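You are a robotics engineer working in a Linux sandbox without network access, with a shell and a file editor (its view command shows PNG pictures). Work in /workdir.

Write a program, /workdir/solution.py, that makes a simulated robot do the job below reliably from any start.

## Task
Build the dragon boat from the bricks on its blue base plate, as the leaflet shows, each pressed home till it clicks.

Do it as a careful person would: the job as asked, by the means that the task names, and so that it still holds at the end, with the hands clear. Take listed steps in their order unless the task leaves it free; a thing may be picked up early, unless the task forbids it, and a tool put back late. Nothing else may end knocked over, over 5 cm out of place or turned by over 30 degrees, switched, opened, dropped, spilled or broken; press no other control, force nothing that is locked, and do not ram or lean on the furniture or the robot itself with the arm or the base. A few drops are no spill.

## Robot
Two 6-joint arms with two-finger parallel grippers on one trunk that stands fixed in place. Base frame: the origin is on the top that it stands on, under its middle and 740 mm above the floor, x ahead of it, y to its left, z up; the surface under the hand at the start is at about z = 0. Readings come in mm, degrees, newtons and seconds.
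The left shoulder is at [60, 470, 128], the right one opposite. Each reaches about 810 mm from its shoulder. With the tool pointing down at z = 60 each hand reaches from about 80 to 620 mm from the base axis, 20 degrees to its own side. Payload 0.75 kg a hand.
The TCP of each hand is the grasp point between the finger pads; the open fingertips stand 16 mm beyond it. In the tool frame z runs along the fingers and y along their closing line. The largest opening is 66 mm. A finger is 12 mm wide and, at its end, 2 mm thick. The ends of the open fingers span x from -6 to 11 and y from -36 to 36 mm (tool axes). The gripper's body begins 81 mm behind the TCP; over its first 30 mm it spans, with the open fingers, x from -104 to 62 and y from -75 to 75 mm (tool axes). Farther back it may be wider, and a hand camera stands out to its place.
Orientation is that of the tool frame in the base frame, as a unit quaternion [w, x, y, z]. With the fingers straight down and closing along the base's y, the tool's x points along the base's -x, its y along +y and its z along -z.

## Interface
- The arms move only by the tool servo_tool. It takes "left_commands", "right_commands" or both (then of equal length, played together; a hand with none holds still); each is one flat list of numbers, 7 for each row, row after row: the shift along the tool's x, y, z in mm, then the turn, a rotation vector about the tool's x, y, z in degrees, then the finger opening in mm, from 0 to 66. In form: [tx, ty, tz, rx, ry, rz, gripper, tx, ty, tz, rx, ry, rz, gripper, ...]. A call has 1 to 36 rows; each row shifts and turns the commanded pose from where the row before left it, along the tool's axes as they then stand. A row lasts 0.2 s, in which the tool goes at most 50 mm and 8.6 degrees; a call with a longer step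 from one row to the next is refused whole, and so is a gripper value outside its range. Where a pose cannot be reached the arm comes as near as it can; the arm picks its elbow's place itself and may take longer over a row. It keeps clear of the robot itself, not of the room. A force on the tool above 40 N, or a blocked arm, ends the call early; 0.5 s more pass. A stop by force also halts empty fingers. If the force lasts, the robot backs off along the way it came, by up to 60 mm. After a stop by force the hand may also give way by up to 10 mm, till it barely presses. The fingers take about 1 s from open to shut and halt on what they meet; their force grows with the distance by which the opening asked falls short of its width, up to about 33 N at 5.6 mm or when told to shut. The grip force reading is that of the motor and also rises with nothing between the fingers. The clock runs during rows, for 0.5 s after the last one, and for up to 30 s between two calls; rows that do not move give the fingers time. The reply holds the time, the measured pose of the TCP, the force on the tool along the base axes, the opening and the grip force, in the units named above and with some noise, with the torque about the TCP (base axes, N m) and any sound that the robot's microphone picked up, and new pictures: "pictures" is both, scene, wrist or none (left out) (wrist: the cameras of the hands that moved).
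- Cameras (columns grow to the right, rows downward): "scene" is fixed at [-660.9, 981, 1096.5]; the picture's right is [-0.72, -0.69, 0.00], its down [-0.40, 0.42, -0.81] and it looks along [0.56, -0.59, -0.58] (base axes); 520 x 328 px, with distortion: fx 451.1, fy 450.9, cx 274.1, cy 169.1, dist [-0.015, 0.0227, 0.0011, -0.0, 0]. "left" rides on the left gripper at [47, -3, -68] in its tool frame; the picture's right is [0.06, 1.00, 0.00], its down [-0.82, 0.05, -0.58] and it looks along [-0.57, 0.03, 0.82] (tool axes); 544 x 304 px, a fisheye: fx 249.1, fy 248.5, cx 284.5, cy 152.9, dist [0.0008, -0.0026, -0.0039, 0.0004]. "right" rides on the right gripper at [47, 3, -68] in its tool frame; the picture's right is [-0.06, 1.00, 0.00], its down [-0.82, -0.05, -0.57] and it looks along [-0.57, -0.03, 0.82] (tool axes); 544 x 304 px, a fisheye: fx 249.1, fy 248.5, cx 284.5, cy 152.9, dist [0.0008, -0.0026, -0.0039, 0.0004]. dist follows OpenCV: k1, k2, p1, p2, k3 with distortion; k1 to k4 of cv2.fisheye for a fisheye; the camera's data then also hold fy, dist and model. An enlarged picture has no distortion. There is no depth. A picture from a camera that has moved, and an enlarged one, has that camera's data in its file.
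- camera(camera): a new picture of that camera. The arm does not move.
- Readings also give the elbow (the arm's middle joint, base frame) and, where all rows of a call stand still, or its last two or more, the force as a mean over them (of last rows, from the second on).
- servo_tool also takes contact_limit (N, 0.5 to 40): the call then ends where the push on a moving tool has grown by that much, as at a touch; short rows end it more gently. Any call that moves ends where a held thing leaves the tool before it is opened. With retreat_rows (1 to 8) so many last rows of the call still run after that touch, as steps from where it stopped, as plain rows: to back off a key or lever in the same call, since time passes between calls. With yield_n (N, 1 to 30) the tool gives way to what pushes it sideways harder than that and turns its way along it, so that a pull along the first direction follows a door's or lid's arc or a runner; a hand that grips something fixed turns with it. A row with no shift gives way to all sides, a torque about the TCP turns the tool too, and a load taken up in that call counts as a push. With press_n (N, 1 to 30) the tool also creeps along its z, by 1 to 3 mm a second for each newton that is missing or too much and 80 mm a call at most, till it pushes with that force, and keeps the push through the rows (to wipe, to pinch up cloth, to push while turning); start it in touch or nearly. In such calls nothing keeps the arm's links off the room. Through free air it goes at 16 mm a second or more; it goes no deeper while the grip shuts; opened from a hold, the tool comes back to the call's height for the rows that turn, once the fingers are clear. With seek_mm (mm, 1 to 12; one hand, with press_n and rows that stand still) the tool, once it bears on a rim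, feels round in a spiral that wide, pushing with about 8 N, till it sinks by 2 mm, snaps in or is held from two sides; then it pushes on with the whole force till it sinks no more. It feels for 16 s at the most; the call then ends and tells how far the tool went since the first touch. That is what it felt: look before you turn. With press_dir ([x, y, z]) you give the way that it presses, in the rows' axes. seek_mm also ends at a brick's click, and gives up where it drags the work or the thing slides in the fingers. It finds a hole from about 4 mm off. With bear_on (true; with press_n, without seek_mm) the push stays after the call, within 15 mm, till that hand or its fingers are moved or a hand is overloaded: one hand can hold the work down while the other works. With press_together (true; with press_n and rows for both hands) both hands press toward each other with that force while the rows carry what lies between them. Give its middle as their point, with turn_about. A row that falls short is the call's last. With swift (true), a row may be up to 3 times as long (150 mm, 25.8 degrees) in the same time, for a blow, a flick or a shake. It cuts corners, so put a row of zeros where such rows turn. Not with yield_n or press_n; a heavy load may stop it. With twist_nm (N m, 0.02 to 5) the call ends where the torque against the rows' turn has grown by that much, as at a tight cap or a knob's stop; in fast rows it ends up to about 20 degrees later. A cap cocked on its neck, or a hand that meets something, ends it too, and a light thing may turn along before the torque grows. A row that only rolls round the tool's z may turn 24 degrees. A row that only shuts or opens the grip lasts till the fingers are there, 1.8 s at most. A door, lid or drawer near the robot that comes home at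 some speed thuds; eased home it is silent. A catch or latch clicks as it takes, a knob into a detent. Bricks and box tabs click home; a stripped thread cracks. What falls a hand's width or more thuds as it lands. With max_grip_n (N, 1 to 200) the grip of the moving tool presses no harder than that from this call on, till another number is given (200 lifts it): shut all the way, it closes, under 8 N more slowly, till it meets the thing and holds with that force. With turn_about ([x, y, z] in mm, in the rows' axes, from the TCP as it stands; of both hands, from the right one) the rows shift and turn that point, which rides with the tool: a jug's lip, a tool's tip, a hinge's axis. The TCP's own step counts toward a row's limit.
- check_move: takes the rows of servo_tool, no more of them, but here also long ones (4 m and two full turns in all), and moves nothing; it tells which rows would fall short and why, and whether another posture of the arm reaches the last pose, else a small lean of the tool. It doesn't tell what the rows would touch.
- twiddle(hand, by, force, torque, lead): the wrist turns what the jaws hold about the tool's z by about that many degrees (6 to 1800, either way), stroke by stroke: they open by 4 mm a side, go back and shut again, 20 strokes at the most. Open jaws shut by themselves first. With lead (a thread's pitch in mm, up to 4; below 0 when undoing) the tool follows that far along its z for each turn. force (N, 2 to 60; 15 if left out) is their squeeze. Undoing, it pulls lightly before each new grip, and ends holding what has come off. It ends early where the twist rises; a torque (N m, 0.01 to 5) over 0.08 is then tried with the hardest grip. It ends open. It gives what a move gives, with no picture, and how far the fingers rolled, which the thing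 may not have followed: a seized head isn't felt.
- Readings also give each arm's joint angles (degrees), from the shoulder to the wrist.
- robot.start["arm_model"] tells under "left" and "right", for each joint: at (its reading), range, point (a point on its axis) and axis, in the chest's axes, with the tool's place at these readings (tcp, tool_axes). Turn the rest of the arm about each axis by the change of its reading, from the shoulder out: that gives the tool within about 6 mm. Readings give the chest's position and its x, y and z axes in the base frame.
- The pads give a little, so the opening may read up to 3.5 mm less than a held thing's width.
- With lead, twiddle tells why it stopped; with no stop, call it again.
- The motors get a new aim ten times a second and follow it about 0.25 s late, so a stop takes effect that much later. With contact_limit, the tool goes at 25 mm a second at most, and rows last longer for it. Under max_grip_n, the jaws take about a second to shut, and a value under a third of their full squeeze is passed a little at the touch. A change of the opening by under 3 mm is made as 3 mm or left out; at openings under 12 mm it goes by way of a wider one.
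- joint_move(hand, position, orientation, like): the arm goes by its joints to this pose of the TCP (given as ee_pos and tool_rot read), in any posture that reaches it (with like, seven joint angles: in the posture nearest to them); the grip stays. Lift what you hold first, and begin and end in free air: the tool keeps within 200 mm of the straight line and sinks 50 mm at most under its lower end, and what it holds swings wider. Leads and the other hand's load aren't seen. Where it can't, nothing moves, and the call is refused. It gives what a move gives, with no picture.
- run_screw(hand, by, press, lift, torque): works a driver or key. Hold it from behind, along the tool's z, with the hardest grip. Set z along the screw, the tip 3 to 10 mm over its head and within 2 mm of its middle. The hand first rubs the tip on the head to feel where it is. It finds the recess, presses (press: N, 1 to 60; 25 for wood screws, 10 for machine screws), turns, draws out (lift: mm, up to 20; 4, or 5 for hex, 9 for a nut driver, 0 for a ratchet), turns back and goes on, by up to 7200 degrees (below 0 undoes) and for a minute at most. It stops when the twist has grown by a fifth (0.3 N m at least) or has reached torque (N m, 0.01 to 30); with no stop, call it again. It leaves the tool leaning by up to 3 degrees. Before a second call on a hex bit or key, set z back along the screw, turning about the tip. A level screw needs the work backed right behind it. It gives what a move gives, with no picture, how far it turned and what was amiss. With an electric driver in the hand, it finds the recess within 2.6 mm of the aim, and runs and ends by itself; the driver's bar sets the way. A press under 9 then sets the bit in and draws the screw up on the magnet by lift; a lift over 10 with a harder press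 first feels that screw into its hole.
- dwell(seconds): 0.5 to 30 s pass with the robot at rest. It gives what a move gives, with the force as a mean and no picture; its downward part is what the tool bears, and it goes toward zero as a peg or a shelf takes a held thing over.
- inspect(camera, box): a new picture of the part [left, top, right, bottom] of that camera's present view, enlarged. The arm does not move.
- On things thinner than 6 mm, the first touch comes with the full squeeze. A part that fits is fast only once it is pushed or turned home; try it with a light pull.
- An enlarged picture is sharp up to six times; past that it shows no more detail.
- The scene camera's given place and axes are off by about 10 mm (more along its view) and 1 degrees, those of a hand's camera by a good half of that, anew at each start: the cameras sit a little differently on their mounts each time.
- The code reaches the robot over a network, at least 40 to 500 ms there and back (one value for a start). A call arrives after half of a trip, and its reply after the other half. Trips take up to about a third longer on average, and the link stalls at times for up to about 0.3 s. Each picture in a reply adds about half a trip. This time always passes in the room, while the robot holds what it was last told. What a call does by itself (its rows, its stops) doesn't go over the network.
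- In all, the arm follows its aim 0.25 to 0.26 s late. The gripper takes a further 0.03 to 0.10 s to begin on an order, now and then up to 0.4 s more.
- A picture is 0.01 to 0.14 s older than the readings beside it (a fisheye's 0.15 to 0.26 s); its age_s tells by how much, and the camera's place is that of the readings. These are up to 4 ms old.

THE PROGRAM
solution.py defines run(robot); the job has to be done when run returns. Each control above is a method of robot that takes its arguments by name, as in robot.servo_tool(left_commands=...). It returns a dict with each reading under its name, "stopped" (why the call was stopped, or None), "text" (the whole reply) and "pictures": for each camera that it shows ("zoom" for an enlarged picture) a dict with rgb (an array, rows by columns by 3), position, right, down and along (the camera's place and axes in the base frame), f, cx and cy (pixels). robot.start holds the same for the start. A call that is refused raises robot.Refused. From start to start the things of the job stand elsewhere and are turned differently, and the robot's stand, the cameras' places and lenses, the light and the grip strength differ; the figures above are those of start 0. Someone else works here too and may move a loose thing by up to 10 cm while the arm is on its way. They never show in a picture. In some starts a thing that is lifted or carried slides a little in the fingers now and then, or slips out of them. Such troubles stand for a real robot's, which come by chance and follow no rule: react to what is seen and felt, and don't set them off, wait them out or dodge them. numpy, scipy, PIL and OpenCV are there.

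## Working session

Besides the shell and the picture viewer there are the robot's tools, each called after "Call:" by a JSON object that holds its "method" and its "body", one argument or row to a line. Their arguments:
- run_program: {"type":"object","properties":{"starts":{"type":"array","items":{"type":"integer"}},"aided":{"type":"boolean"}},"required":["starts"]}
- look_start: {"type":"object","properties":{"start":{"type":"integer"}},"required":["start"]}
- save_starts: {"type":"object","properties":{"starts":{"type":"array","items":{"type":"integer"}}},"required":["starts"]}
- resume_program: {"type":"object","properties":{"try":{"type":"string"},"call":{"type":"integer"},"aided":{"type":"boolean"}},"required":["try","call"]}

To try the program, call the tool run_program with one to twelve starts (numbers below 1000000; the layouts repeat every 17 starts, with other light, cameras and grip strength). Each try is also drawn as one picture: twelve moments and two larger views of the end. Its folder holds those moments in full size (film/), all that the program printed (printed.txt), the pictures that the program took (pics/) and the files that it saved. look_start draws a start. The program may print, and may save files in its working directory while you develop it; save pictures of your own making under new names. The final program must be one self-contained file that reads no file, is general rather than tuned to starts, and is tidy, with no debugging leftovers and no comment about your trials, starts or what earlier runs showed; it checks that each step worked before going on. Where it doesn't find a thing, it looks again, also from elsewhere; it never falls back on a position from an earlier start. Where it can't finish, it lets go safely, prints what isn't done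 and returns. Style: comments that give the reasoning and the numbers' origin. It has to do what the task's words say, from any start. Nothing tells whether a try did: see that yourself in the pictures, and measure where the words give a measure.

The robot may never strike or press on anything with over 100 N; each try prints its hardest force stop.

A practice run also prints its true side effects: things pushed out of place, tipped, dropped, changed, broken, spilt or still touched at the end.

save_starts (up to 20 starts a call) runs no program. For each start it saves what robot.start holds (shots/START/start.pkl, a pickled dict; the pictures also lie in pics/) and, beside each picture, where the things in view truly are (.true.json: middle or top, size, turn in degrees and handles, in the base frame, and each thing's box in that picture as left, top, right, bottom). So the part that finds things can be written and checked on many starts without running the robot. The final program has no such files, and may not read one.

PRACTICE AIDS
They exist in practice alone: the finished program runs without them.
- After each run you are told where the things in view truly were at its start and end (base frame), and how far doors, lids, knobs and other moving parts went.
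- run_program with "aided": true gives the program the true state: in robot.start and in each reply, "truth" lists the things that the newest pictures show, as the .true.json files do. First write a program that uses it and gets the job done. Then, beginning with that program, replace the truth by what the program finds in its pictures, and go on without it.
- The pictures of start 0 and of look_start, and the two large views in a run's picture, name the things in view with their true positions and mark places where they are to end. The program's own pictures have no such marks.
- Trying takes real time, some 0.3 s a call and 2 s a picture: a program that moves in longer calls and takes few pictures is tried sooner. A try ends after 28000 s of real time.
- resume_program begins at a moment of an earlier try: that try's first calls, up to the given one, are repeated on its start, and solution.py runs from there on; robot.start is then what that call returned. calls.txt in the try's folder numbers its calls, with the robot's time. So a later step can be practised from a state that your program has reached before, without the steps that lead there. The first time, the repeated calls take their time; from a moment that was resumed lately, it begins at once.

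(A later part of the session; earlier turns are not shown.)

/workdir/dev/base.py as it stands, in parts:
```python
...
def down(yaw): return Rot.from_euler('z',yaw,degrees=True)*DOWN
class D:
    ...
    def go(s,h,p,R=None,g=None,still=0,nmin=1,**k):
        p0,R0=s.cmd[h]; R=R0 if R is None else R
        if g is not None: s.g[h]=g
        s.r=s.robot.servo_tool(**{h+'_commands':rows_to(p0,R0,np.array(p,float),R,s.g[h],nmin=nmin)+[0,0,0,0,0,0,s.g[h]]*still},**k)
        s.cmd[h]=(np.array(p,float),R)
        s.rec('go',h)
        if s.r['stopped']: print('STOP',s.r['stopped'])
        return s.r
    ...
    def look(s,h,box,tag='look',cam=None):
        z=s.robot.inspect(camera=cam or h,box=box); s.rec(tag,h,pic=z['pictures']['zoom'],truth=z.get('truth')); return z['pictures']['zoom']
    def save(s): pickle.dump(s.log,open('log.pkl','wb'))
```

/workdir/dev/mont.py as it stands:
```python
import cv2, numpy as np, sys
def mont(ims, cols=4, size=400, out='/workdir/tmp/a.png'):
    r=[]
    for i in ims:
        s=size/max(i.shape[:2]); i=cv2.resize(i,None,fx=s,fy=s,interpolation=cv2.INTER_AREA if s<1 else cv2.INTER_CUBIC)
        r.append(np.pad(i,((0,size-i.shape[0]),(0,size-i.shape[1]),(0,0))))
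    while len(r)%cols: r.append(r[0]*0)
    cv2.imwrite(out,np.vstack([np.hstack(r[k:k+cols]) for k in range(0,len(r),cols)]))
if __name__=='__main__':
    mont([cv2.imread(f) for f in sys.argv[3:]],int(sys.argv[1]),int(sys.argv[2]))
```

View /workdir/tmp/a.png

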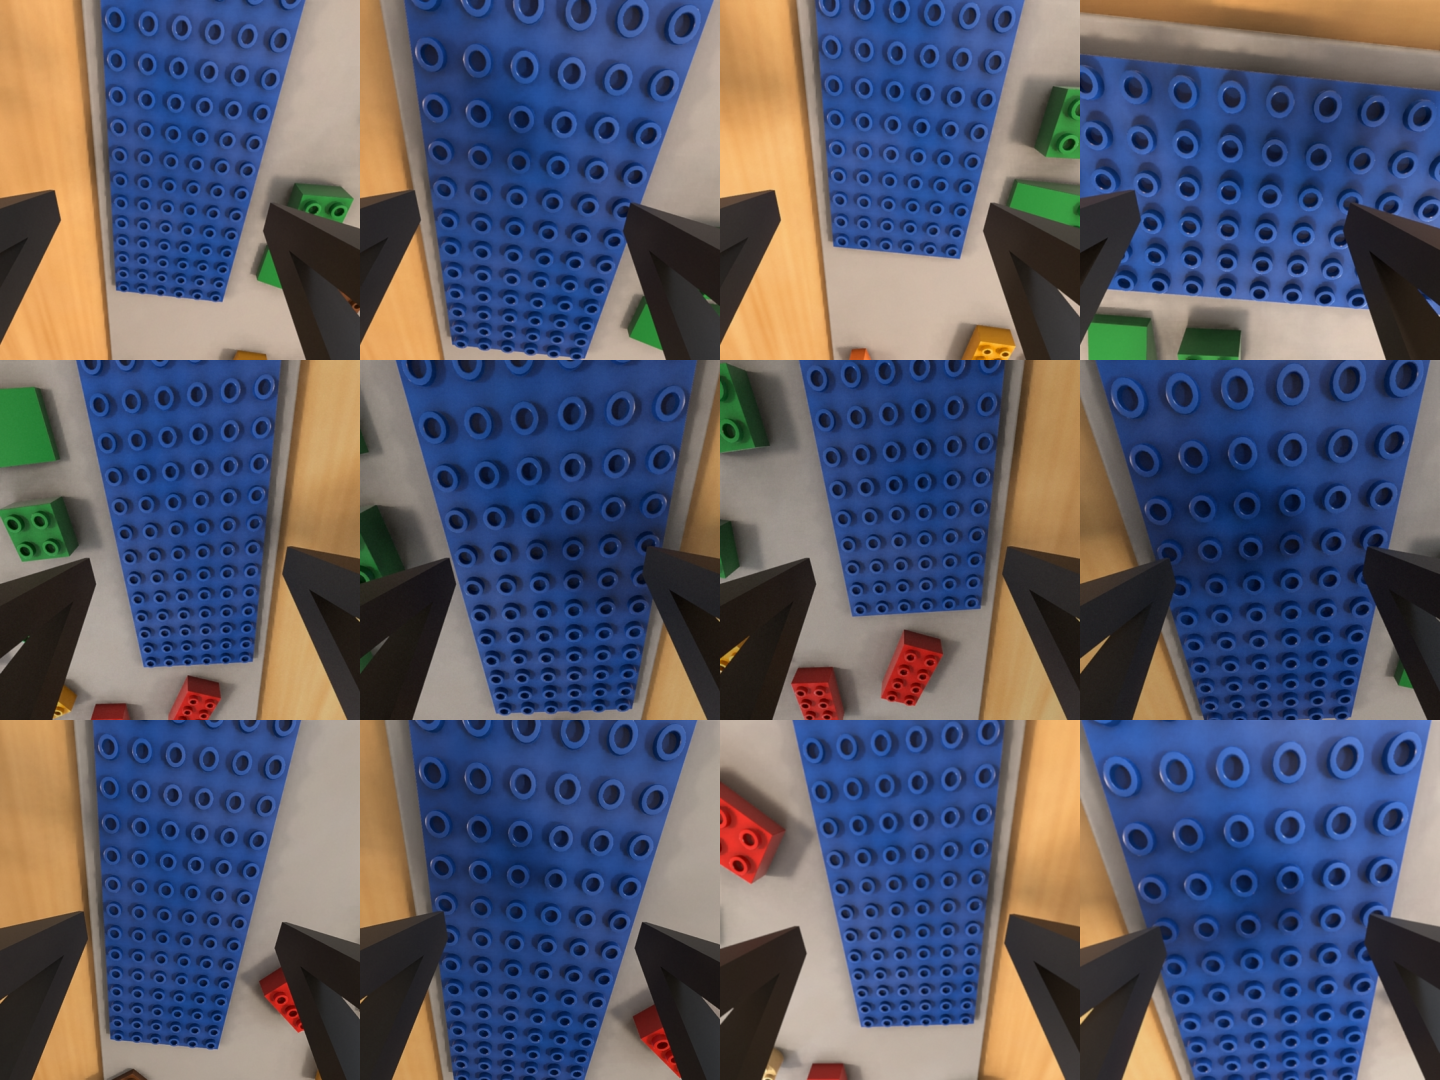

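```bash
cd /workdir; cat > dev/v0.py <<'EOF'
import numpy as np, cv2, pickle
from scipy.spatial.transform import Rotation as Rot
from scipy.optimize import least_squares
np.set_printoptions(precision=2,suppress=True,linewidth=200)
def T_of(R,p):
    T=np.eye(4);T[:3,:3]=R;T[:3,3]=p;return T
def inv(T): return T_of(T[:3,:3].T,-T[:3,:3].T@T[:3,3])
def ap(T,P): return np.asarray(P)@T[:3,:3].T+T[:3,3]
def ex(v): return T_of(Rot.from_rotvec(v[3:]).as_matrix(),v[:3])
def camT(p):
    R=np.stack([p['right'],p['down'],p['along']],1); u,_,vt=np.linalg.svd(R); return T_of(u@vt,p['position'])
def K(p): return np.array([[p['f'],0,p['cx']],[0,p['f'],p['cy']],[0,0,1]])
def proj(p,Pc): return Pc[...,:2]/Pc[...,2:]*p['f']+[p['cx'],p['cy']]
S=3.0
def ringk(r,sig=0.3):
    n=int(6*S); y,x=np.mgrid[-n:n+1,-n:n+1]/S; rr=np.hypot(x,y)+1e-9
    w=np.exp(-0.5*((rr-r)/sig)**2); w/=w.sum(); return (w*x/rr).astype(np.float32),(w*y/rr).astype(np.float32)
def rect(p,Tcm,z,x0,x1,y0,y1):
    A=np.array([[1/S,0,x0],[0,1/S,y0],[0,0,z],[0,0,1]])
    H=K(p)@Tcm[:3]@A
    return cv2.warpPerspective(p['rgb'],H,(int((x1-x0)*S),int((y1-y0)*S)),flags=cv2.INTER_CUBIC|cv2.WARP_INVERSE_MAP),H
def studs(p,Tcm,z,x0,x1,y0,y1,ri=3.0,ro=4.7,th=0.25):
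    im,H=rect(p,Tcm,z,x0,x1,y0,y1)
    L=cv2.GaussianBlur(np.log(im.astype(np.float32).sum(2)+30),(0,0),0.7)
    gx=cv2.Sobel(L,cv2.CV_32F,1,0)/8*S; gy=cv2.Sobel(L,cv2.CV_32F,0,1)/8*S
    m=np.hypot(gx,gy)+0.08; gx/=m; gy/=m
    a,b=ringk(ri); c,d=ringk(ro)
    sc=(cv2.filter2D(gx,-1,a-c)+cv2.filter2D(gy,-1,b-d))/2
    pk=(sc==cv2.dilate(sc,np.ones((15,15))))&(sc>th); pk[[0,-1]]=0; pk[:,[0,-1]]=0
    v,u=np.nonzero(pk)
    du=(sc[v,u+1]-sc[v,u-1])/2/(2*sc[v,u]-sc[v,u+1]-sc[v,u-1]); dv=(sc[v+1,u]-sc[v-1,u])/2/(2*sc[v,u]-sc[v+1,u]-sc[v-1,u])
    uv=np.stack([u+du,v+dv],1); h=np.c_[uv,np.ones(len(uv))]@H.T
    return uv/S+[x0,y0],h[:,:2]/h[:,2:],sc[v,u],im,sc
G=np.array([[(i-6.5)*16,(j-2.5)*16,10.6] for i in range(14) for j in range(6)])
def fit_plate(p,Tcm):
    xy,uv,s,im,sc=studs(p,Tcm,10.6,-150,150,-90,90)
    # grow lattice from a seed
    blue=im[(np.clip((xy[:,1]+90)*S,0,im.shape[0]-1)).astype(int),np.clip((xy[:,0]+150+3.8)*S,0,im.shape[1]-1).astype(int)].astype(float)
    ok=blue[:,2]>1.3*blue[:,0]+5; xy,uv,s=xy[ok],uv[ok],s[ok]
    seed=np.argmin(np.linalg.norm(xy-np.median(xy,0),axis=1)); idx={seed:(0,0)}; st=[seed]
    while st:
        a=st.pop()
        for d in ((1,0),(-1,0),(0,1),(0,-1)):
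            e=np.linalg.norm(xy-xy[a]-16*np.array(d),axis=1); b=np.argmin(e)
            if e[b]<4 and b not in idx: idx[b]=(idx[a][0]+d[0],idx[a][1]+d[1]); st.append(b)
    k=np.array(list(idx)); ij=np.array(list(idx.values()))
    best=None
    for i0 in range(-ij[:,0].min(),14-ij[:,0].max()):
      for j0 in range(-ij[:,1].min(),6-ij[:,1].max()):
        P=np.c_[(ij+[i0,j0]-[6.5,2.5])*16,np.full(len(k),10.6)]
        r=least_squares(lambda v:(proj(p,ap(Tcm@ex(v),P))-uv[k]).ravel(),np.zeros(6),loss='soft_l1',f_scale=0.3)
        T=Tcm@ex(r.x); c=np.linalg.norm(ap(inv(T),[0,0,83])-ap(inv(Tcm),[0,0,83]))
        if best is None or c<best[0]: best=(c,T,len(k),np.sqrt(np.mean(r.fun**2)),P,uv[k])
    return best
if __name__=='__main__':
  import sys
  Tp=T_of(Rot.from_euler('z',90,degrees=True).as_matrix(),[221,-2,9])
  for run in sys.argv[1:]:
    log=pickle.load(open(run+'/log.pkl','rb')); print(run); out=[]
    for e in log:
        if 'pic' not in e: continue
        p=e['pic']; Tc=camT(p); h=e['h']; r=e['r']
        c,T,n,rms,P,uv=fit_plate(p,inv(Tc)@Tp)
        Tct=Tp@inv(T)
        q=r[h+'_tool_rot']; Tt=T_of(Rot.from_quat([*q[1:],q[0]]).as_matrix(),r[h+'_ee_pos'])
        E=Tct@inv(Tc)
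        print(e['tag'],h[0],e['cmd'][0],'read-cmd',Tt[:3,3]-e['cmd'][0],'n',n,'rms %.2f'%rms,'true-read tcp',ap(E,Tt[:3,3])-Tt[:3,3],'rot',Rot.from_matrix(E[:3,:3]).as_rotvec(degrees=True))
        out.append(dict(e,Tct=Tct,Tc=Tc,P=P,uv=uv,Tcm=T))
    pickle.dump(out,open(run+'/fit.pkl','wb'))
EOF
python3 dev/v0.py runs/005_start7 runs/005_start0 | cut -c1-170;python3 dev/v0.py runs/005_start2 >/dev/null
```

```text
runs/005_start7
plate l [221.  20. 120.] read-cmd [ 2.7 -0.9  5.7] n 78 rms 0.09 true-read tcp [1.22 6.55 2.88] rot [-0.08  2.1   0.56]
plate l [221.  20.  60.] read-cmd [ 3.3 -1.3  6.1] n 67 rms 0.15 true-read tcp [1.24 5.79 2.71] rot [-0.06  2.08  0.83]
plate l [221.  70.  60.] read-cmd [-0.3 -1.5 -4.3] n 53 rms 0.17 true-read tcp [0.89 5.42 2.22] rot [-0.05  2.08  1.02]
plate l [221. -40.  60.] read-cmd [ 1.8  1.9 -0.6] n 54 rms 0.23 true-read tcp [1.29 6.03 3.4 ] rot [0.03 2.09 0.64]
plate l [221. -40. 130.] read-cmd [  1.2   1.5 -14.3] n 58 rms 0.09 true-read tcp [1.47 7.19 3.43] rot [-0.11  2.16  0.29]
plate l [221.   0.  60.] read-cmd [-1.  -1.2 -6.9] n 55 rms 0.26 true-read tcp [0.24 5.84 3.13] rot [0.29 2.06 0.79]
plate l [221.   0.  60.] read-cmd [-0.9 -0.5 -6.8] n 43 rms 0.26 true-read tcp [-0.37  5.14  3.11] rot [0.63 2.22 0.81]
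plate l [221.   0.  60.] read-cmd [-0.7  0.  -7.1] n 50 rms 0.40 true-read tcp [-0.78  3.93  3.2 ] rot [0.73 2.53 0.82]
plate l [221.   0.  60.] read-cmd [-0.6  0.6 -6.9] n 57 rms 0.37 true-read tcp [-0.11  3.48  2.92] rot [0.58 2.8  0.83]
plate l [260.  40. 120.] read-cmd [-1.1 -0.2 -9.5] n 51 rms 0.21 true-read tcp [-1.27  5.46  2.52] rot [0.23 2.19 0.55]
plate l [221.   0. 120.] read-cmd [1.7 2.1 0.2] n 72 rms 0.09 true-read tcp [1.1  6.45 3.07] rot [-0.07  2.1   0.51]
small l [221.   0.  60.] read-cmd [ 3.7 -2.   5.9] n 66 rms 0.23 true-read tcp [1.22 5.93 2.9 ] rot [0.   2.06 0.77]
small l [229.   0.  60.] read-cmd [-0.5 -0.1  1.4] n 64 rms 0.20 true-read tcp [1.06 5.79 2.96] rot [-0.01  2.09  0.79]
small l [231.   0.  60.] read-cmd [-0.9  0.6 -0.1] n 61 rms 0.15 true-read tcp [1.12 5.6  3.1 ] rot [-0.06  2.13  0.77]
small l [213.   0.  60.] read-cmd [ 2.3 -1.  -5.5] n 59 rms 0.14 true-read tcp [1.17 5.73 3.28] rot [0.01 2.09 0.81]
small l [211.   0.  60.] read-cmd [ 4.   0.1 -7.6] n 58 rms 0.19 true-read tcp [1.14 5.56 3.27] rot [0.02 2.09 0.85]
small l [221.   8.  60.] read-cmd [ 0.1 -1.  -7.9] n 59 rms 0.20 true-read tcp [1.11 5.82 3.  ] rot [-0.01  2.07  0.85]
small l [221.  -8.  60.] read-cmd [3.1 2.4 0.2] n 66 rms 0.24 true-read tcp [1.03 5.96 3.12] rot [-0.01  2.07  0.76]
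small l [221.   0.  70.] read-cmd [ 1.3 -1.  -7.4] n 65 rms 0.19 true-read tcp [0.99 5.96 3.21] rot [-0.03  2.09  0.78]
small l [221.   0.  50.] read-cmd [ 2.1 -1.8  3.9] n 60 rms 0.19 true-read tcp [1.27 5.71 3.22] rot [0.01 2.08 0.82]
plate r [221. -20. 120.] read-cmd [ 0.2 -1.8 -0.9] n 77 rms 0.18 true-read tcp [ 3.2  -9.53 10.41] rot [ 0.37  3.76 -0.06]
plate r [221. -20.  60.] read-cmd [2.  1.9 3.5] n 71 rms 0.55 true-read tcp [ 3.76  6.79 10.28] rot [ 0.4   3.61 -0.46]
plate r [221. -70.  60.] read-cmd [-0.1  0.3 -5.4] n 53 rms 0.22 true-read tcp [ 3.64  7.03 10.25] rot [ 0.42  3.54 -0.82]
plate r [221.  40.  60.] read-cmd [ 2.3 -2.2 -2.2] n 46 rms 0.30 true-read tcp [ 3.82  6.16 10.67] rot [ 0.39  3.56 -0.21]
plate r [221.  40. 130.] read-cmd [  2.5  -1.6 -15.3] n 60 rms 0.23 true-read tcp [  3.7  -10.41  10.67] rot [0.4  3.73 0.41]
plate r [221.   0.  60.] read-cmd [-0.1  0.4 -9.2] n 54 rms 0.33 true-read tcp [-0.66  4.51 10.68] rot [ 0.82  3.52 -0.44]
plate r [221.   0.  60.] read-cmd [ 0.1  0.6 -9.2] n 44 rms 0.47 true-read tcp [-5.31  6.17 10.89] rot [ 0.91  3.19 -0.47]
plate r [221.   0.  60.] read-cmd [-0.2  0.5 -8.9] n 52 rms 0.39 true-read tcp [-7.74 -5.18 10.95] rot [ 0.84  2.65 -0.47]
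plate r [221.   0.  60.] read-cmd [-0.2 -0.6 -9. ] n 64 rms 0.39 true-read tcp [-6.1  -0.47 11.11] rot [ 0.49  2.37 -0.42]
plate r [260. -40. 120.] read-cmd [ -0.9   1.2 -10. ] n 59 rms 0.39 true-read tcp [-6.74  6.32 11.14] rot [ 1.35  2.94 -0.14]
plate r [221.   0. 120.] read-cmd [ 2.8 -2.5 -1.2] n 68 rms 0.09 true-read tcp [ 3.48 -9.77 10.59] rot [0.39 3.75 0.07]
small r [221.   0.  60.] read-cmd [4.4 1.7 4.2] n 61 rms 0.29 true-read tcp [ 3.69  6.52 10.38] rot [ 0.4   3.63 -0.38]
small r [229.   0.  60.] read-cmd [-0.4 -0.3 -0.2] n 61 rms 0.48 true-read tcp [ 3.76  6.78 10.41] rot [ 0.42  3.65 -0.39]
small r [231.   0.  60.] read-cmd [-1.2 -0.4 -0.7] n 61 rms 0.53 true-read tcp [ 3.86 -9.42 10.5 ] rot [ 0.44  3.66 -0.41]
small r [213.   0.  60.] read-cmd [ 2.4  1.  -7.1] n 60 rms 0.42 true-read tcp [ 3.84  6.71 10.63] rot [ 0.31  3.61 -0.47]
small r [211.   0.  60.] read-cmd [ 3.6 -0.4 -8.5] n 61 rms 0.56 true-read tcp [ 3.67  6.51 10.7 ] rot [ 0.32  3.61 -0.49]
small r [221.   8.  60.] read-cmd [-1.4 -2.2 -1.5] n 59 rms 0.29 true-read tcp [ 3.8   6.54 10.71] rot [ 0.32  3.6  -0.39]
small r [221.  -8.  60.] read-cmd [ 0.5  0.4 -8.2] n 62 rms 0.49 true-read tcp [ 3.56  6.75 10.49] rot [ 0.4   3.57 -0.52]
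small r [221.   0.  70.] read-cmd [ 1.9 -3.2 -5.8] n 66 rms 0.57 true-read tcp [ 3.73  6.47 10.43] rot [ 0.41  3.63 -0.39]
small r [221.   0.  50.] read-cmd [3.5 1.1 3.7] n 59 rms 0.34 true-read tcp [ 3.94 -9.72 10.53] rot [ 0.36  3.54 -0.48]
runs/005_start0
plate l [221.  20. 120.] read-cmd [ 2.2 -0.4  6. ] n 72 rms 0.15 true-read tcp [-0.23 -6.4   1.67] rot [-2.14  3.5   1.57]
plate l [221.  20.  60.] read-cmd [ 3.3 -2.4  5.9] n 68 rms 0.24 true-read tcp [ 0.26 -7.26  1.52] rot [-2.06  3.37  2.24]
plate l [221.  70.  60.] read-cmd [-0.6 -0.6 -3.1] n 58 rms 0.16 true-read tcp [ 0.32 -7.63  0.87] rot [-2.14  3.18  2.64]
plate l [221. -40.  60.] read-cmd [3.4 1.3 1.2] n 48 rms 0.27 true-read tcp [ 0.69 -6.89  1.74] rot [-1.93  3.56  1.73]
plate l [221. -40. 130.] read-cmd [  2.7   1.7 -10.7] n 51 rms 0.07 true-read tcp [ 0.09 -5.51  1.67] rot [-2.2   3.62  0.96]
plate l [221.   0.  60.] read-cmd [-0.6 -1.8 -7.9] n 55 rms 0.31 true-read tcp [ 2.34 -1.67  1.29] rot [-1.83  3.71  2.17]
plate l [221.   0.  60.] read-cmd [-0.5 -0.8 -7. ] n 44 rms 0.29 true-read tcp [-0.08  3.57  1.12] rot [-2.04  3.97  2.15]
plate l [221.   0.  60.] read-cmd [-0.3 -1.  -6.9] n 50 rms 0.28 true-read tcp [-5.48  5.97  1.41] rot [-2.31  4.19  2.2 ]
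plate l [221.   0.  60.] read-cmd [-0.5 -0.4 -6.4] n 58 rms 0.36 true-read tcp [-10.72   3.62   1.68] rot [-2.64  4.1   2.2 ]
plate l [260.  40. 120.] read-cmd [-1.8 -2.3 -6.8] n 57 rms 0.25 true-read tcp [-0.26  4.31  0.72] rot [-2.56  3.97  1.65]
plate l [221.   0. 120.] read-cmd [2.9 2.4 0.8] n 66 rms 0.12 true-read tcp [-0.21 -6.33  1.66] rot [-2.12  3.51  1.46]
small l [221.   0.  60.] read-cmd [ 4.6 -2.9  5. ] n 60 rms 0.28 true-read tcp [ 0.53 -6.91  1.81] rot [-2.02  3.46  2.07]
small l [229.   0.  60.] read-cmd [-1.  -1.3  1.6] n 60 rms 0.27 true-read tcp [ 0.33 -6.97  1.57] rot [-2.    3.45  2.08]
small l [231.   0.  60.] read-cmd [-1.2 -0.7  1.7] n 60 rms 0.28 true-read tcp [ 0.35 -7.07  1.58] rot [-2.02  3.44  2.09]
small l [213.   0.  60.] read-cmd [ 3.9 -0.  -5.7] n 58 rms 0.26 true-read tcp [ 0.34 -7.09  1.42] rot [-1.93  3.45  2.21]
small l [211.   0.  60.] read-cmd [ 4.5  0.8 -7.1] n 57 rms 0.23 true-read tcp [ 0.23 -7.27  1.6 ] rot [-1.92  3.45  2.22]
small l [221.   8.  60.] read-cmd [ 0.2 -1.3 -6.9] n 60 rms 0.18 true-read tcp [ 0.37 -7.09  1.5 ] rot [-2.02  3.41  2.23]
small l [221.  -8.  60.] read-cmd [4.1 1.9 0.1] n 60 rms 0.28 true-read tcp [ 0.2  -6.93  1.61] rot [-1.98  3.46  2.07]
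small l [221.   0.  70.] read-cmd [ 2.2 -1.7 -7.2] n 60 rms 0.29 true-read tcp [ 0.25 -6.81  1.76] rot [-1.96  3.48  2.07]
small l [221.   0.  50.] read-cmd [ 2.6 -2.3  3.5] n 59 rms 0.29 true-read tcp [ 0.54 -7.01  1.7 ] rot [-1.98  3.4   2.2 ]
plate r [221. -20. 120.] read-cmd [ 2.7 -3.  -1. ] n 73 rms 0.17 true-read tcp [0.26 6.5  4.92] rot [ 0.95 -0.3  -0.54]
plate r [221. -20.  60.] read-cmd [4.8 3.4 3.5] n 62 rms 0.25 true-read tcp [0.2  6.65 4.98] rot [ 0.97 -0.31 -0.5 ]
plate r [221. -70.  60.] read-cmd [ 0.7  2.  -6.6] n 59 rms 0.20 true-read tcp [0.43 7.42 4.71] rot [ 0.92 -0.3  -0.47]
plate r [221.  40.  60.] read-cmd [ 4.6 -4.5 -1.2] n 47 rms 0.23 true-read tcp [0.08 6.6  4.36] rot [ 0.83 -0.36 -0.58]
plate r [221.  40. 130.] read-cmd [  4.9  -2.9 -13.1] n 54 rms 0.14 true-read tcp [-0.2   5.64  4.15] rot [ 1.16 -0.41 -0.64]
plate r [221.   0.  60.] read-cmd [ 0.   1.5 -9.1] n 51 rms 0.38 true-read tcp [1.78 3.35 4.37] rot [ 0.76 -0.58 -0.5 ]
plate r [221.   0.  60.] read-cmd [ 0.4  0.5 -9.6] n 40 rms 0.25 true-read tcp [0.63 0.16 4.4 ] rot [ 0.38 -0.57 -0.49]
plate r [221.   0.  60.] read-cmd [ 0.5  0.4 -9.2] n 51 rms 0.38 true-read tcp [-2.86 -1.56  4.57] rot [ 0.03 -0.52 -0.51]
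plate r [221.   0.  60.] read-cmd [ 0.  -0.6 -8.5] n 4 rms 0.25 true-read tcp [ 0.13 -2.83  5.32] rot [-0.95  0.23 -1.1 ]
plate r [260. -40. 120.] read-cmd [-1.2  3.1 -7.4] n 51 rms 0.19 true-read tcp [ 0.39 -0.1   4.74] rot [ 0.28 -0.92 -0.55]
plate r [221.   0. 120.] read-cmd [ 3.6 -2.8 -1.5] n 66 rms 0.12 true-read tcp [0.18 6.47 4.62] rot [ 0.95 -0.34 -0.57]
small r [221.   0.  60.] read-cmd [4.6 1.  3.3] n 57 rms 0.27 true-read tcp [0.19 6.79 4.75] rot [ 0.97 -0.33 -0.51]
small r [229.   0.  60.] read-cmd [ 0.6 -1.5 -1.8] n 56 rms 0.34 true-read tcp [0.29 6.63 4.18] rot [ 0.95 -0.29 -0.5 ]
small r [231.   0.  60.] read-cmd [ 0.5 -1.2 -1.5] n 56 rms 0.34 true-read tcp [0.25 6.61 4.45] rot [ 0.95 -0.29 -0.52]
small r [213.   0.  60.] read-cmd [ 4.   1.3 -6.1] n 54 rms 0.24 true-read tcp [0.26 6.75 4.62] rot [ 0.94 -0.32 -0.5 ]
small r [211.   0.  60.] read-cmd [ 4.4  0.4 -7.5] n 56 rms 0.30 true-read tcp [-0.08  7.01  4.46] rot [ 0.95 -0.29 -0.51]
small r [221.   8.  60.] read-cmd [-0.4 -0.7 -1.6] n 56 rms 0.22 true-read tcp [-0.21  6.66  4.55] rot [ 0.95 -0.38 -0.54]
small r [221.  -8.  60.] read-cmd [ 0.3  2.  -9.2] n 59 rms 0.31 true-read tcp [0.25 6.9  4.19] rot [ 0.95 -0.34 -0.5 ]
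small r [221.   0.  70.] read-cmd [ 1.3 -3.1 -7.6] n 60 rms 0.28 true-read tcp [0.09 6.77 4.52] rot [ 0.98 -0.36 -0.52]
small r [221.   0.  50.] read-cmd [3.6 2.9 2.7] n 55 rms 0.23 true-read tcp [-0.03  6.86  4.69] rot [ 0.94 -0.31 -0.52]
```

```bash
cd /workdir; cat > dev/kin.py <<'EOF'
import numpy as np
from scipy.spatial.transform import Rotation as Rot
def Rz(a): c,s=np.cos(a),np.sin(a); return np.array([[c,-s,0],[s,c,0],[0,0,1]])
def Ry(a): c,s=np.cos(a),np.sin(a); return np.array([[c,0,s],[0,1,0],[-s,0,c]])
# q: azimuth, shoulder, elbow, forearm roll, wrist pitch, tool roll (own signs)
UP=np.array([60.,0,300]); FORE=300.; HAND=199.6
def sh(h): return np.array([60.,470 if h=='left' else -470,128.])
def fk(h,q):
    R=Rz(q[0])@Ry(q[1]); p=sh(h)+R@UP; R=R@Ry(q[2]); p=p+R[:,2]*FORE
    R=R@Rz(q[3])@Ry(q[4])@Rz(q[5]); return p+R[:,2]*HAND,R
def ik(h,p,R):
    w=p-R[:,2]*HAND-sh(h); a=np.arctan2(w[1],w[0]); r=np.hypot(w[0],w[1]); d=np.linalg.norm(w); L=np.linalg.norm(UP); off=np.arctan2(60,300)
    q1=np.arctan2(r,w[2])-np.arccos(np.clip((L*L+d*d-FORE**2)/(2*L*d),-1,1))-off
    q2=np.arccos(np.clip((d*d-L*L-FORE**2)/(2*L*FORE),-1,1))+off
    M=(Rz(a)@Ry(q1+q2)).T@R
    return np.array([a,q1,q2,np.arctan2(M[1,2],M[0,2]),np.arccos(M[2,2]),np.arctan2(M[2,1],-M[2,0])])
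def jac(h,q):
    p,R=fk(h,q); J=np.zeros((6,6))
    for i in range(6):
        d=np.zeros(6); d[i]=1e-6; p2,R2=fk(h,q+d); J[:3,i]=(p2-p)/1e-6; J[3:,i]=Rot.from_matrix(R2@R.T).as_rotvec()/1e-6
    return J
def rd(r,h):
    q=r[h+'_tool_rot']; return np.array(r[h+'_ee_pos']),Rot.from_quat([*q[1:],q[0]]).as_matrix()
EOF
cat > tmp/t.py <<'EOF'
import sys,pickle; sys.path.insert(0,'dev')
from kin import *
np.set_printoptions(precision=2,suppress=True,linewidth=200)
for run in ['runs/005_start7','runs/005_start0']:
  log=pickle.load(open(run+'/log.pkl','rb')); prev={}
  for e in log:
    if e['tag']!='go': continue
    h=e['h']; r=e['r']; q=ik(h,*rd(r,h)); c=ik(h,*e['cmd'])
    J=jac(h,q); J[:3]/=1000; tau=J.T@np.r_[r[h+'_wrist_force'],r[h+'_ft_torque']]
    if h not in prev: print(np.degrees(q),r[h+'_joint angles'])
    if h in prev and (run.endswith('7') or h=='left'): print(h[0],'dq',np.degrees(q-prev[h]),'c-q',np.degrees(c-q),'tau',tau)
    prev[h]=q
EOF
python3 tmp/t.py
```

```text
[ 16.33 -20.2  112.34   0.32  88.13  16.21] [16.4, -20.1, 0.0, 112.2, 0.3, 88.2, 16.2]
[-70.25  24.79  74.79   0.5   79.39  19.01] [70.3, 24.9, 0.0, 74.6, -0.5, 79.5, -19.1]
l dq [ 0.03  3.25  6.43  0.08 -9.52 -0.08] c-q [-0.09  0.54  0.31 -0.58  0.03  0.75] tau [ 0.01 -1.26 -1.05 -0.05 -0.19 -0.07]
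l dq [ 1.86 -7.01 13.69 -0.17 -5.51  2.37] c-q [ 0.28 -0.74  0.27 -0.42  0.18  0.63] tau [-0.38 -0.45 -2.48 -0.13 -1.48 -0.04]
l dq [ -4.07  19.18 -33.7    0.11  14.24  -3.83] c-q [-0.05  0.27 -0.61 -0.52  0.33  0.05] tau [0.05 1.   2.78 0.05 1.97 0.07]
l dq [ -0.05  -0.27 -10.34  -0.08  11.99   0.06] c-q [-0.01 -1.11 -0.76 -0.44  0.48 -0.01] tau [ 0.07  1.9   1.09  0.05 -0.02  0.05]
l dq [  1.02  -6.48  23.64   0.09 -17.62 -43.45] c-q [ 0.36 -1.25  0.78 -0.53 -0.46 -0.17] tau [ 0.04 -0.3  -2.69  0.07 -1.98  0.07]
l dq [  0.04  -0.22   0.37   0.    -0.28 -45.08] c-q [ 0.32 -1.02  0.41 -0.54 -0.18 -0.09] tau [-0.29 -0.02 -1.63 -0.12 -1.25  0.07]
l dq [  0.04   0.05  -0.02   0.     0.13 -44.73] c-q [ 0.28 -1.07  0.43 -0.54 -0.32 -0.35] tau [-0.47  0.96 -0.4  -0.05 -0.8   0.11]
l dq [  0.01  -0.14   0.21   0.06  -0.1  -45.16] c-q [ 0.27 -0.93  0.22 -0.6  -0.22 -0.19] tau [ 0.04  0.8   0.13  0.11 -0.3   0.07]
l dq [ 6.06 -7.39  1.12 -0.33  6.49 95.2 ] c-q [ 0.24 -1.14 -0.02 -0.27  0.02  0.64] tau [-0.58  1.18 -0.07 -0.22 -0.71 -0.08]
l dq [-5.75  3.24 -7.22  0.3   2.74 83.75] c-q [-0.04  0.4  -0.63 -0.57  0.33  0.85] tau [ 0.2   0.73  2.78 -0.01  1.92 -0.09]
l dq [ 0.07  2.87  5.76  0.02 -9.4   0.14] c-q [-0.1   0.35  0.57 -0.59 -0.04  0.72] tau [-0.33 -1.   -0.81 -0.28 -0.15 -0.12]
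l dq [ 0.5   0.59 -0.13 -0.05  0.15  0.84] c-q [ 0.26  0.29 -0.22 -0.53  0.2   0.74] tau [-0.36  0.    1.28 -0.25  0.99 -0.09]
l dq [ 0.2   0.25 -0.13  0.    0.14  0.2 ] c-q [ 0.28  0.18 -0.33 -0.54  0.16  0.76] tau [-0.13  0.71  2.65 -0.14  1.76 -0.08]
l dq [-1.69 -0.02  1.13  0.05 -0.68 -1.39] c-q [ 0.01 -0.97  0.57 -0.59 -0.02  0.19] tau [-0.08 -0.47 -2.33 -0.05 -1.58  0.02]
l dq [-0.01  0.02  0.39  0.05 -0.25 -0.2 ] c-q [-0.2  -1.11  0.39 -0.64  0.14  0.17] tau [ 0.21 -0.1  -2.41  0.11 -1.82  0.07]
l dq [ 0.94 -0.81  1.47 -0.04 -0.57  0.71] c-q [ 0.26 -1.16  0.41 -0.6   0.09  0.86] tau [-0.17 -0.61 -2.89 -0.11 -1.91 -0.05]
l dq [-0.14  1.5  -4.25 -0.01  1.98  0.13] c-q [-0.2   0.35 -0.57 -0.59  0.33  0.13] tau [0.31 0.65 2.49 0.09 1.66 0.04]
l dq [-0.03 -0.78  0.89  0.    0.41 -0.03] c-q [ 0.12 -1.    0.26 -0.59  0.34  0.45] tau [ 0.18  0.11 -2.22  0.09 -1.9   0.01]
l dq [ 0.06  0.04  1.68  0.   -2.74  0.04] c-q [ 0.06  0.21  0.41 -0.59 -0.01  0.42] tau [ 0.12 -1.   -1.28  0.04 -0.52  0.01]
l dq [ 55.14 -53.54  38.36  -1.36  16.41 -34.13] c-q [-0.24  0.2  -1.47  0.77  0.66 -0.63] tau [0.11 0.66 1.13 0.15 0.13 0.05]
r dq [ 54.02  45.39 -36.91  -0.63  -8.6  -35.31] c-q [-0.03  0.19 -0.49  0.32  0.15 -0.58] tau [0.08 0.86 2.65 0.14 1.64 0.06]
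r dq [-0.02  3.25  5.64 -0.11 -9.61 -0.09] c-q [-0.02  0.15  0.46  0.43 -0.03 -0.49] tau [-0.45 -1.28 -1.16 -0.09 -0.26  0.07]
r dq [-2.07 -7.28 13.86  0.04 -5.37 -2.21] c-q [-0.19 -0.87  0.24  0.38 -0.02 -0.51] tau [ 0.34 -0.16 -2.39  0.24 -1.53  0.09]
r dq [  4.06  19.27 -33.81  -0.03  14.1    3.82] c-q [ 0.15  0.05 -0.53  0.42  0.26  0.07] tau [-0.02  1.1   2.9   0.    2.03 -0.06]
r dq [  0.01  -0.13 -10.7   -0.02  12.26   0.01] c-q [ 0.14 -1.46 -0.32  0.44  0.13  0.06] tau [ 0.07  1.84  1.3   0.05  0.24 -0.06]
r dq [ -1.06  -6.5   23.96   0.01 -17.78  43.35] c-q [-0.19 -1.58  0.9   0.43 -0.65  0.33] tau [ 0.25 -0.04 -2.44  0.01 -1.89 -0.05]
r dq [ 0.02 -0.14  0.25 -0.08 -0.38 45.11] c-q [-0.2  -1.44  0.66  0.5  -0.27  0.21] tau [ 0.1   0.25 -2.04 -0.05 -1.69 -0.11]
r dq [-0.05 -0.13  0.17  0.2  -0.15 45.02] c-q [-0.16 -1.3   0.48  0.3  -0.12  0.19] tau [ 0.35  0.39 -1.56  0.05 -1.39 -0.07]
r dq [-0.01 -0.1   0.21 -0.08  0.04 45.13] c-q [-0.15 -1.2   0.28  0.39 -0.15  0.06] tau [-0.03  0.17 -1.35 -0.11 -1.11 -0.12]
r dq [ -5.85  -7.39   0.84  -0.04   6.67 -95.1 ] c-q [-0.33 -1.4   0.31  0.42 -0.11 -0.88] tau [ 0.23  0.83 -0.67  0.2  -1.    0.09]
r dq [  5.43   3.41  -7.34   0.11   3.15 -84.26] c-q [ 0.28 -0.03 -0.18  0.31 -0.2  -0.58] tau [-0.21  0.26  1.53 -0.02  1.21  0.06]
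r dq [ 0.    2.82  5.89 -0.06 -9.58 -0.09] c-q [ 0.27 -0.03  0.89  0.37 -0.39 -0.48] tau [ 0.06 -0.9  -0.76  0.14 -0.15  0.07]
r dq [-0.4   0.57 -0.11 -0.06  0.2  -0.87] c-q [-0.2  -0.07  0.07  0.43 -0.21 -0.49] tau [-0.15  0.09  1.35  0.    1.03  0.06]
r dq [-0.15  0.17 -0.19  0.05  0.13 -0.17] c-q [-0.26 -0.1   0.03  0.38 -0.23 -0.53] tau [-0.3   1.14  2.98 -0.04  1.83  0.07]
r dq [ 1.64  0.03  1.24 -0.04 -0.85  1.66] c-q [ 0.06 -1.29  0.81  0.42 -0.25 -0.23] tau [-0.05 -0.21 -2.17 -0.03 -1.59 -0.06]
r dq [ 0.04 -0.04  0.36  0.   -0.06  0.04] c-q [ 0.25 -1.37  0.66  0.42 -0.27 -0.04] tau [ 0.04 -0.11 -2.66  0.02 -2.   -0.06]
r dq [-0.34  0.58 -2.42  0.05  1.17 -0.37] c-q [-0.21  0.21 -0.66  0.37  0.15 -0.48] tau [0.49 0.8  2.66 0.32 1.73 0.1 ]
r dq [-0.68 -1.5   3.97 -0.07 -1.81 -0.48] c-q [-0.13 -1.31  0.6   0.44 -0.26 -0.6 ] tau [-0.2  -0.33 -2.32 -0.04 -1.58  0.06]
r dq [-0.01  0.01 -2.51  0.06  2.35 -0.04] c-q [ 0.18 -0.43 -0.41  0.38  0.03 -0.25] tau [-0.13  1.54  2.5  -0.06  1.21 -0.03]
r dq [-0.02  0.69  0.91  0.01 -2.88 -0.  ] c-q [ 0.2   0.13  0.51  0.37 -0.18 -0.25] tau [-0.43 -1.4  -1.08 -0.14 -0.16  0.01]
r dq [-54.83 -53.28  37.99   0.88  16.68  34.82] c-q [ 0.2  -0.14 -1.   -0.51  0.21  0.11] tau [ 0.05  0.79  0.97  0.03 -0.08  0.03]
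[ 16.37 -20.47 111.93   0.37  88.19  16.71] [16.3, -20.4, 0.0, 111.8, 0.4, 88.3, 16.7]
[-70.25  24.98  74.42   0.41  80.03  19.03] [70.3, 25.1, 0.0, 74.3, -0.5, 80.1, -19.0]
l dq [ 0.05  3.3   6.43  0.01 -9.98  0.14] c-q [-0.11  0.3   0.68 -0.42 -0.16  0.52] tau [ 0.3  -1.11 -1.15  0.06 -0.33 -0.08]
l dq [ 1.85 -7.51 14.22 -0.   -5.59  2.14] c-q [ 0.28 -0.48  0.11 -0.42  0.08  0.62] tau [ 0.16  0.21 -1.74 -0.02 -1.22 -0.11]
l dq [ -3.91  19.48 -34.28   0.06  14.36  -3.66] c-q [-0.22  0.23 -0.19 -0.47  0.1  -0.13] tau [0.24 1.14 2.98 0.07 2.1  0.06]
l dq [ -0.05  -0.5  -10.26  -0.03  12.04   0.04] c-q [-0.16 -0.91 -0.42 -0.45  0.2  -0.17] tau [-0.25  1.74  1.11 -0.1   0.09  0.08]
l dq [  0.92  -6.14  23.93   0.01 -18.08 -43.58] c-q [ 0.31 -1.39  0.84 -0.45 -0.29 -0.2 ] tau [-0.01  0.02 -2.3   0.03 -1.8   0.05]
l dq [  0.02  -0.27   0.3    0.08  -0.07 -45.08] c-q [ 0.29 -1.12  0.54 -0.54 -0.22 -0.12] tau [-0.02 -0.11 -2.37  0.04 -1.78  0.05]
l dq [  0.01  -0.08   0.13   0.02  -0.23 -45.24] c-q [ 0.28 -1.03  0.41 -0.56  0.01  0.12] tau [-0.01  0.21 -1.33  0.01 -1.09  0.05]
l dq [  0.03  -0.16   0.17  -0.07  -0.02 -44.64] c-q [ 0.26 -0.87  0.24 -0.49  0.03 -0.24] tau [-0.19 -0.21 -1.72 -0.02 -1.23  0.09]
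l dq [ 5.77 -7.55  0.95  0.01  6.52 94.83] c-q [ 0.52 -0.92  0.16 -0.5   0.23  0.96] tau [ 0.18  0.27 -1.21 -0.04 -1.15 -0.09]
l dq [-5.29  3.62 -7.43 -0.03  3.38 84.44] c-q [-0.22  0.24 -0.25 -0.47 -0.09  0.49] tau [ 0.56  0.89  1.82  0.16  1.12 -0.05]
l dq [-0.03  3.07  5.71  0.07 -9.64 -0.13] c-q [-0.19 -0.01  1.   -0.53 -0.23  0.62] tau [-0.01 -0.88 -0.89 -0.05 -0.26 -0.02]
l dq [ 0.3   0.35  0.07  0.05 -0.02  0.61] c-q [ 0.38  0.18  0.01 -0.59  0.18  0.88] tau [-0.2   0.08  1.77 -0.14  1.32 -0.07]
l dq [ 0.22  0.   -0.02 -0.    0.02  0.38] c-q [ 0.38  0.31 -0.21 -0.58  0.26  0.71] tau [ 0.18  0.15  1.28 -0.03  0.94 -0.1 ]
l dq [-1.32  0.07  1.36 -0.15 -0.6  -1.28] c-q [-0.26 -0.93  0.46 -0.43  0.    0.03] tau [ 0.19 -0.14 -2.14  0.06 -1.58  0.06]
l dq [-0.17 -0.11  0.47  0.11 -0.31 -0.2 ] c-q [-0.32 -0.94  0.2  -0.54  0.22  0.01] tau [-0.07 -0.39 -2.45  0.   -1.71  0.06]
l dq [ 0.82 -0.64  1.08  0.06 -0.29  0.64] c-q [ 0.26 -1.15  0.6  -0.6  -0.11  0.78] tau [-0.2   0.2  -2.31 -0.14 -1.84 -0.09]
l dq [-0.05  1.68 -4.33 -0.01  1.89 -0.03] c-q [-0.29  0.18 -0.29 -0.59  0.22  0.2 ] tau [0.33 0.9  2.59 0.14 1.63 0.06]
l dq [-0.04 -0.77  0.81  0.    0.48 -0.04] c-q [ 0.05 -1.18  0.61 -0.59  0.16  0.54] tau [ 0.13 -0.07 -2.3   0.02 -1.88  0.01]
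l dq [ 0.06 -0.02  1.91 -0.1  -2.96  0.07] c-q [-0.01  0.1   0.53 -0.48  0.04  0.47] tau [-0.21 -0.92 -1.06 -0.13 -0.36 -0.02]
l dq [ 55.89 -53.89  38.68  -1.44  16.33 -33.69] c-q [-1.08  0.43 -1.67  0.96  0.78 -1.01] tau [ 0.01  0.59  0.92  0.03  0.04 -0.05]
```

```bash
cd /workdir; cat > tmp/t.py <<'EOF'
import sys,pickle; sys.path.insert(0,'dev')
from kin import *
from v0 import *
for run in ['runs/005_start7','runs/005_start0','runs/005_start2']:
  log=pickle.load(open(run+'/fit.pkl','rb'))
  for h in ['left','right']:
    E=[e for e in log if e['h']==h and len(e['P'])>30]
    Tt=[T_of(*rd(e['r'],h)[::-1]) for e in E]
    M=[inv(t)@e['Tc'] for t,e in zip(Tt,E)]
    M0=T_of(Rot.from_matrix([m[:3,:3] for m in M]).mean().as_matrix(),np.mean([m[:3,3] for m in M],0))
    if run.endswith('7'): print(np.round(M0,4).tolist())
    Tt=[e['Tc']@inv(M0) for e in E]
    Q=[ik(h,t[:3,3],t[:3,:3]) for t in Tt]
    def pred(x,q):
        J=jac(h,q); 
        dq=np.radians(x[:6])+np.radians(np.r_[0,x[12],x[13],0,0,0])*(-J[2]/400)
        p,R=fk(h,q+dq); Mt=M0.copy(); Mt[:3,3]+=x[6:9]; Mt[:3,:3]=Rot.from_rotvec(x[9:12],degrees=True).as_matrix()@Mt[:3,:3]
        return T_of(ex(np.r_[x[14:17],0,0,np.radians(x[17])])[:3,:3],[221,0,0]+x[14:17])@T_of(np.eye(3),[-221,0,0])@T_of(R,p)@Mt
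    def res(x):
        o=[]
        for q,e in zip(Q,E):
            T=pred(x,q); D=e['Tct']@inv(T); c=ap(T,[0,0,83]); d=ap(D,c)-c
            d[1]-=16*np.round(d[1]/16) if abs(d[1])>10 else 0
            d[0]-=16*np.round(d[0]/16) if abs(d[0])>10 else 0
            o+=list(d/0.2)+list(Rot.from_matrix(D[:3,:3]).as_rotvec(degrees=True)/0.07)
        return np.r_[o,x[:6]/3,x[6:9]/6,x[9:12]/0.6,x[12:14]/1,x[14:18]/0.4]
    r=least_squares(res,np.zeros(18),loss='soft_l1')
    f=r.fun[:-18].reshape(-1,6)*[.2,.2,.2,.07,.07,.07]
    sd=np.sqrt(np.diag(np.linalg.inv(r.jac.T@r.jac)))
    print(run,h,'dq',r.x[:6],'cam',r.x[6:9],r.x[9:12],'sag',r.x[12:14],'pl',r.x[14:],'rms',np.sqrt((f**2).mean(0)))
print(sd)
EOF
python3 tmp/t.py
cat dev/base.py > solution.py; cat >> solution.py <<'EOF'
def run(robot):
    d=D(robot)
    d.go('right',[300,-300,220],down(0))
    d.go('left',[330,-0,220],down(0))
    d.go('left',[221,20,150],down(-90),still=3)
    for g in [66,45,32,16,0]:
        d.go('left',[221,20,150],g=g,still=6)
        d.look('left',[160,0,410,200],'fing')
        d.look('left',[100,0,470,304],'fing')
    d.go('left',[221,20,150],g=32,still=6)
    sc=robot.start['pictures']['scene']
    for yaw in [-130,-85,-40,5,50]:
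        d.go('left',[221,100,150],down(yaw),still=2)
        P=np.array([221,100,210])-sc['position']; u=sc['cx']+sc['f']*(P@sc['right'])/(P@sc['along']); v=sc['cy']+sc['f']*(P@sc['down'])/(P@sc['along'])
        d.look('left',[int(u-85),max(0,int(v-85)),int(u+85),int(v+85)],'side',cam='scene')
    d.save()
EOF
```

```text
[[0.0599, -0.8164, -0.5743, 47.1427], [0.9982, 0.0495, 0.0338, -2.6926], [0.0008, -0.5753, 0.8179, -68.2735], [0.0, 0.0, 0.0, 1.0]]
runs/005_start7 left dq [ 1.14 -0.39 -0.22 -2.31  1.9   0.47] cam [1.49 0.2  3.32] [-0.35 -0.28  0.02] sag [-0.07 -0.22] pl [ 0.02  0.07 -0.04 -0.51] rms [0.25 0.14 0.18 0.04 0.04 0.05]
[[-0.0599, -0.817, -0.5736, 46.3588], [0.9982, -0.0492, -0.0341, 2.6201], [-0.0003, -0.5746, 0.8184, -68.8257], [0.0, 0.0, 0.0, 1.0]]
runs/005_start7 right dq [-1.84  1.28 -1.34  3.09  1.04 -1.37] cam [ -3.56   1.8  -10.44] [-0.61  0.05 -0.07] sag [-0.55  0.46] pl [0.2  3.88 0.05 0.88] rms [1.81 1.84 0.38 0.03 0.06 0.03]
runs/005_start0 left dq [ 1.73  1.02 -1.03 -4.5  -0.22  0.56] cam [ 2.15 -2.28  0.6 ] [-0.3   0.32  0.04] sag [-0.44 -0.22] pl [ 0.18 -3.35 -0.02 -0.31] rms [1.86 1.79 0.31 0.07 0.04 0.05]
runs/005_start0 right dq [ 0.48 -0.51 -0.26 -0.07  0.07  0.58] cam [-2.95 -3.05 -1.15] [ 0.09 -0.51  0.04] sag [ 0.38 -0.36] pl [-0.13 -0.3   0.02 -0.41] rms [0.13 0.17 0.14 0.06 0.06 0.03]
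runs/005_start2 left dq [ 1.23  0.39 -0.86 -1.89  2.66 -0.63] cam [-2.05 -1.68 -2.57] [-0.39 -0.62 -0.01] sag [-0.28  0.2 ] pl [ 0.09 -0.15 -0.01 -0.48] rms [0.25 0.17 0.15 0.04 0.04 0.06]
runs/005_start2 right dq [ 0.67 -0.37  0.07 -0.79 -1.32  1.42] cam [3.5  2.21 3.06] [0.31 0.36 0.04] sag [ 0.08 -0.06] pl [-0.16 -6.41 -0.04 -0.09] rms [2.37 1.77 0.16 0.05 0.07 0.05]
[0.07 0.53 0.49 0.03 0.22 0.62 0.11 0.59 1.64 0.03 0.03 0.59 0.23 0.52 0.45 1.08 0.4  0.21]
```

Call:
{"method": "run_program", "body": {
  "starts": [7]
}}

```text
start 7: the program ran to its end; ended at 34 s after 29 calls; force stops 0; side effects: none; picture: runs/006_start7/film.png
truly, at the start (base frame, mm): blue base plate middle [221.0, -2.0, 14.0], turned 90.0 degrees; red two-by-four brick middle [314.0, 196.0, 21.0], turned 88.0 degrees; red two-by-two brick middle [310.0, -222.0, 21.0], turned 41.0 degrees; red two-by-four brick middle [157.0, 183.0, 20.0], turned 174.0 degrees; yellow two-by-four brick middle [386.0, -182.0, 21.0], turned 35.0 degrees; yellow two-by-four brick middle [347.0, 47.0, 21.0], turned -13.0 degrees; yellow two-by-four brick middle [317.0, -303.0, 21.0], turned 129.0 degrees; brown two-by-six building plate middle [179.0, -205.0, 14.0], turned 126.0 degrees; brown two-by-six building plate middle [374.0, -89.0, 14.0], turned 90.0 degrees; white two-by-two brick middle [248.0, 206.0, 21.0], turned 30.0 degrees; white two-by-two brick middle [441.0, 185.0, 21.0], turned 72.0 degrees; green two-by-two brick middle [459.0, 132.0, 21.0], turned 78.0 degrees; green two-by-two brick middle [197.0, 240.0, 21.0], turned 2.0 degrees; beige round brick middle [371.0, 151.0, 21.0], turned 91.0 degrees; beige round brick middle [442.0, -9.0, 21.0], turned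 92.0 degrees; green two-by-two sloped brick middle [374.0, 347.0, 21.0], turned -138.0 degrees
truly, at the end (base frame, mm): blue base plate middle [221.0, -2.0, 14.0], turned 90.0 degrees; red two-by-four brick middle [314.0, 196.0, 21.0], turned 88.0 degrees; red two-by-two brick middle [310.0, -222.0, 21.0], turned 41.0 degrees; red two-by-four brick middle [157.0, 183.0, 20.0], turned 174.0 degrees; yellow two-by-four brick middle [386.0, -182.0, 21.0], turned 35.0 degrees; yellow two-by-four brick middle [347.0, 47.0, 21.0], turned -13.0 degrees; yellow two-by-four brick middle [317.0, -303.0, 21.0], turned 129.0 degrees; brown two-by-six building plate middle [179.0, -205.0, 14.0], turned 126.0 degrees; brown two-by-six building plate middle [374.0, -89.0, 14.0], turned 90.0 degrees; white two-by-two brick middle [248.0, 206.0, 21.0], turned 30.0 degrees; white two-by-two brick middle [441.0, 185.0, 21.0], turned 72.0 degrees; green two-by-two brick middle [459.0, 132.0, 21.0], turned 78.0 degrees; green two-by-two brick middle [197.0, 240.0, 21.0], turned 2.0 degrees; beige round brick middle [371.0, 151.0, 21.0], turned 91.0 degrees; beige round brick middle [442.0, -9.0, 21.0], turned 92.0 degrees; green two-by-two sloped brick middle [374.0, 347.0, 21.0], turned -138.0 degrees
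```

```bash
cd /workdir; python3 dev/mont.py 3 544 $(ls runs/006_start7/pics/*zoom.png | sed -n '1p;5p;9p;11p;12p;13p;14p;15p;6p')
```

```text
(no output)
```

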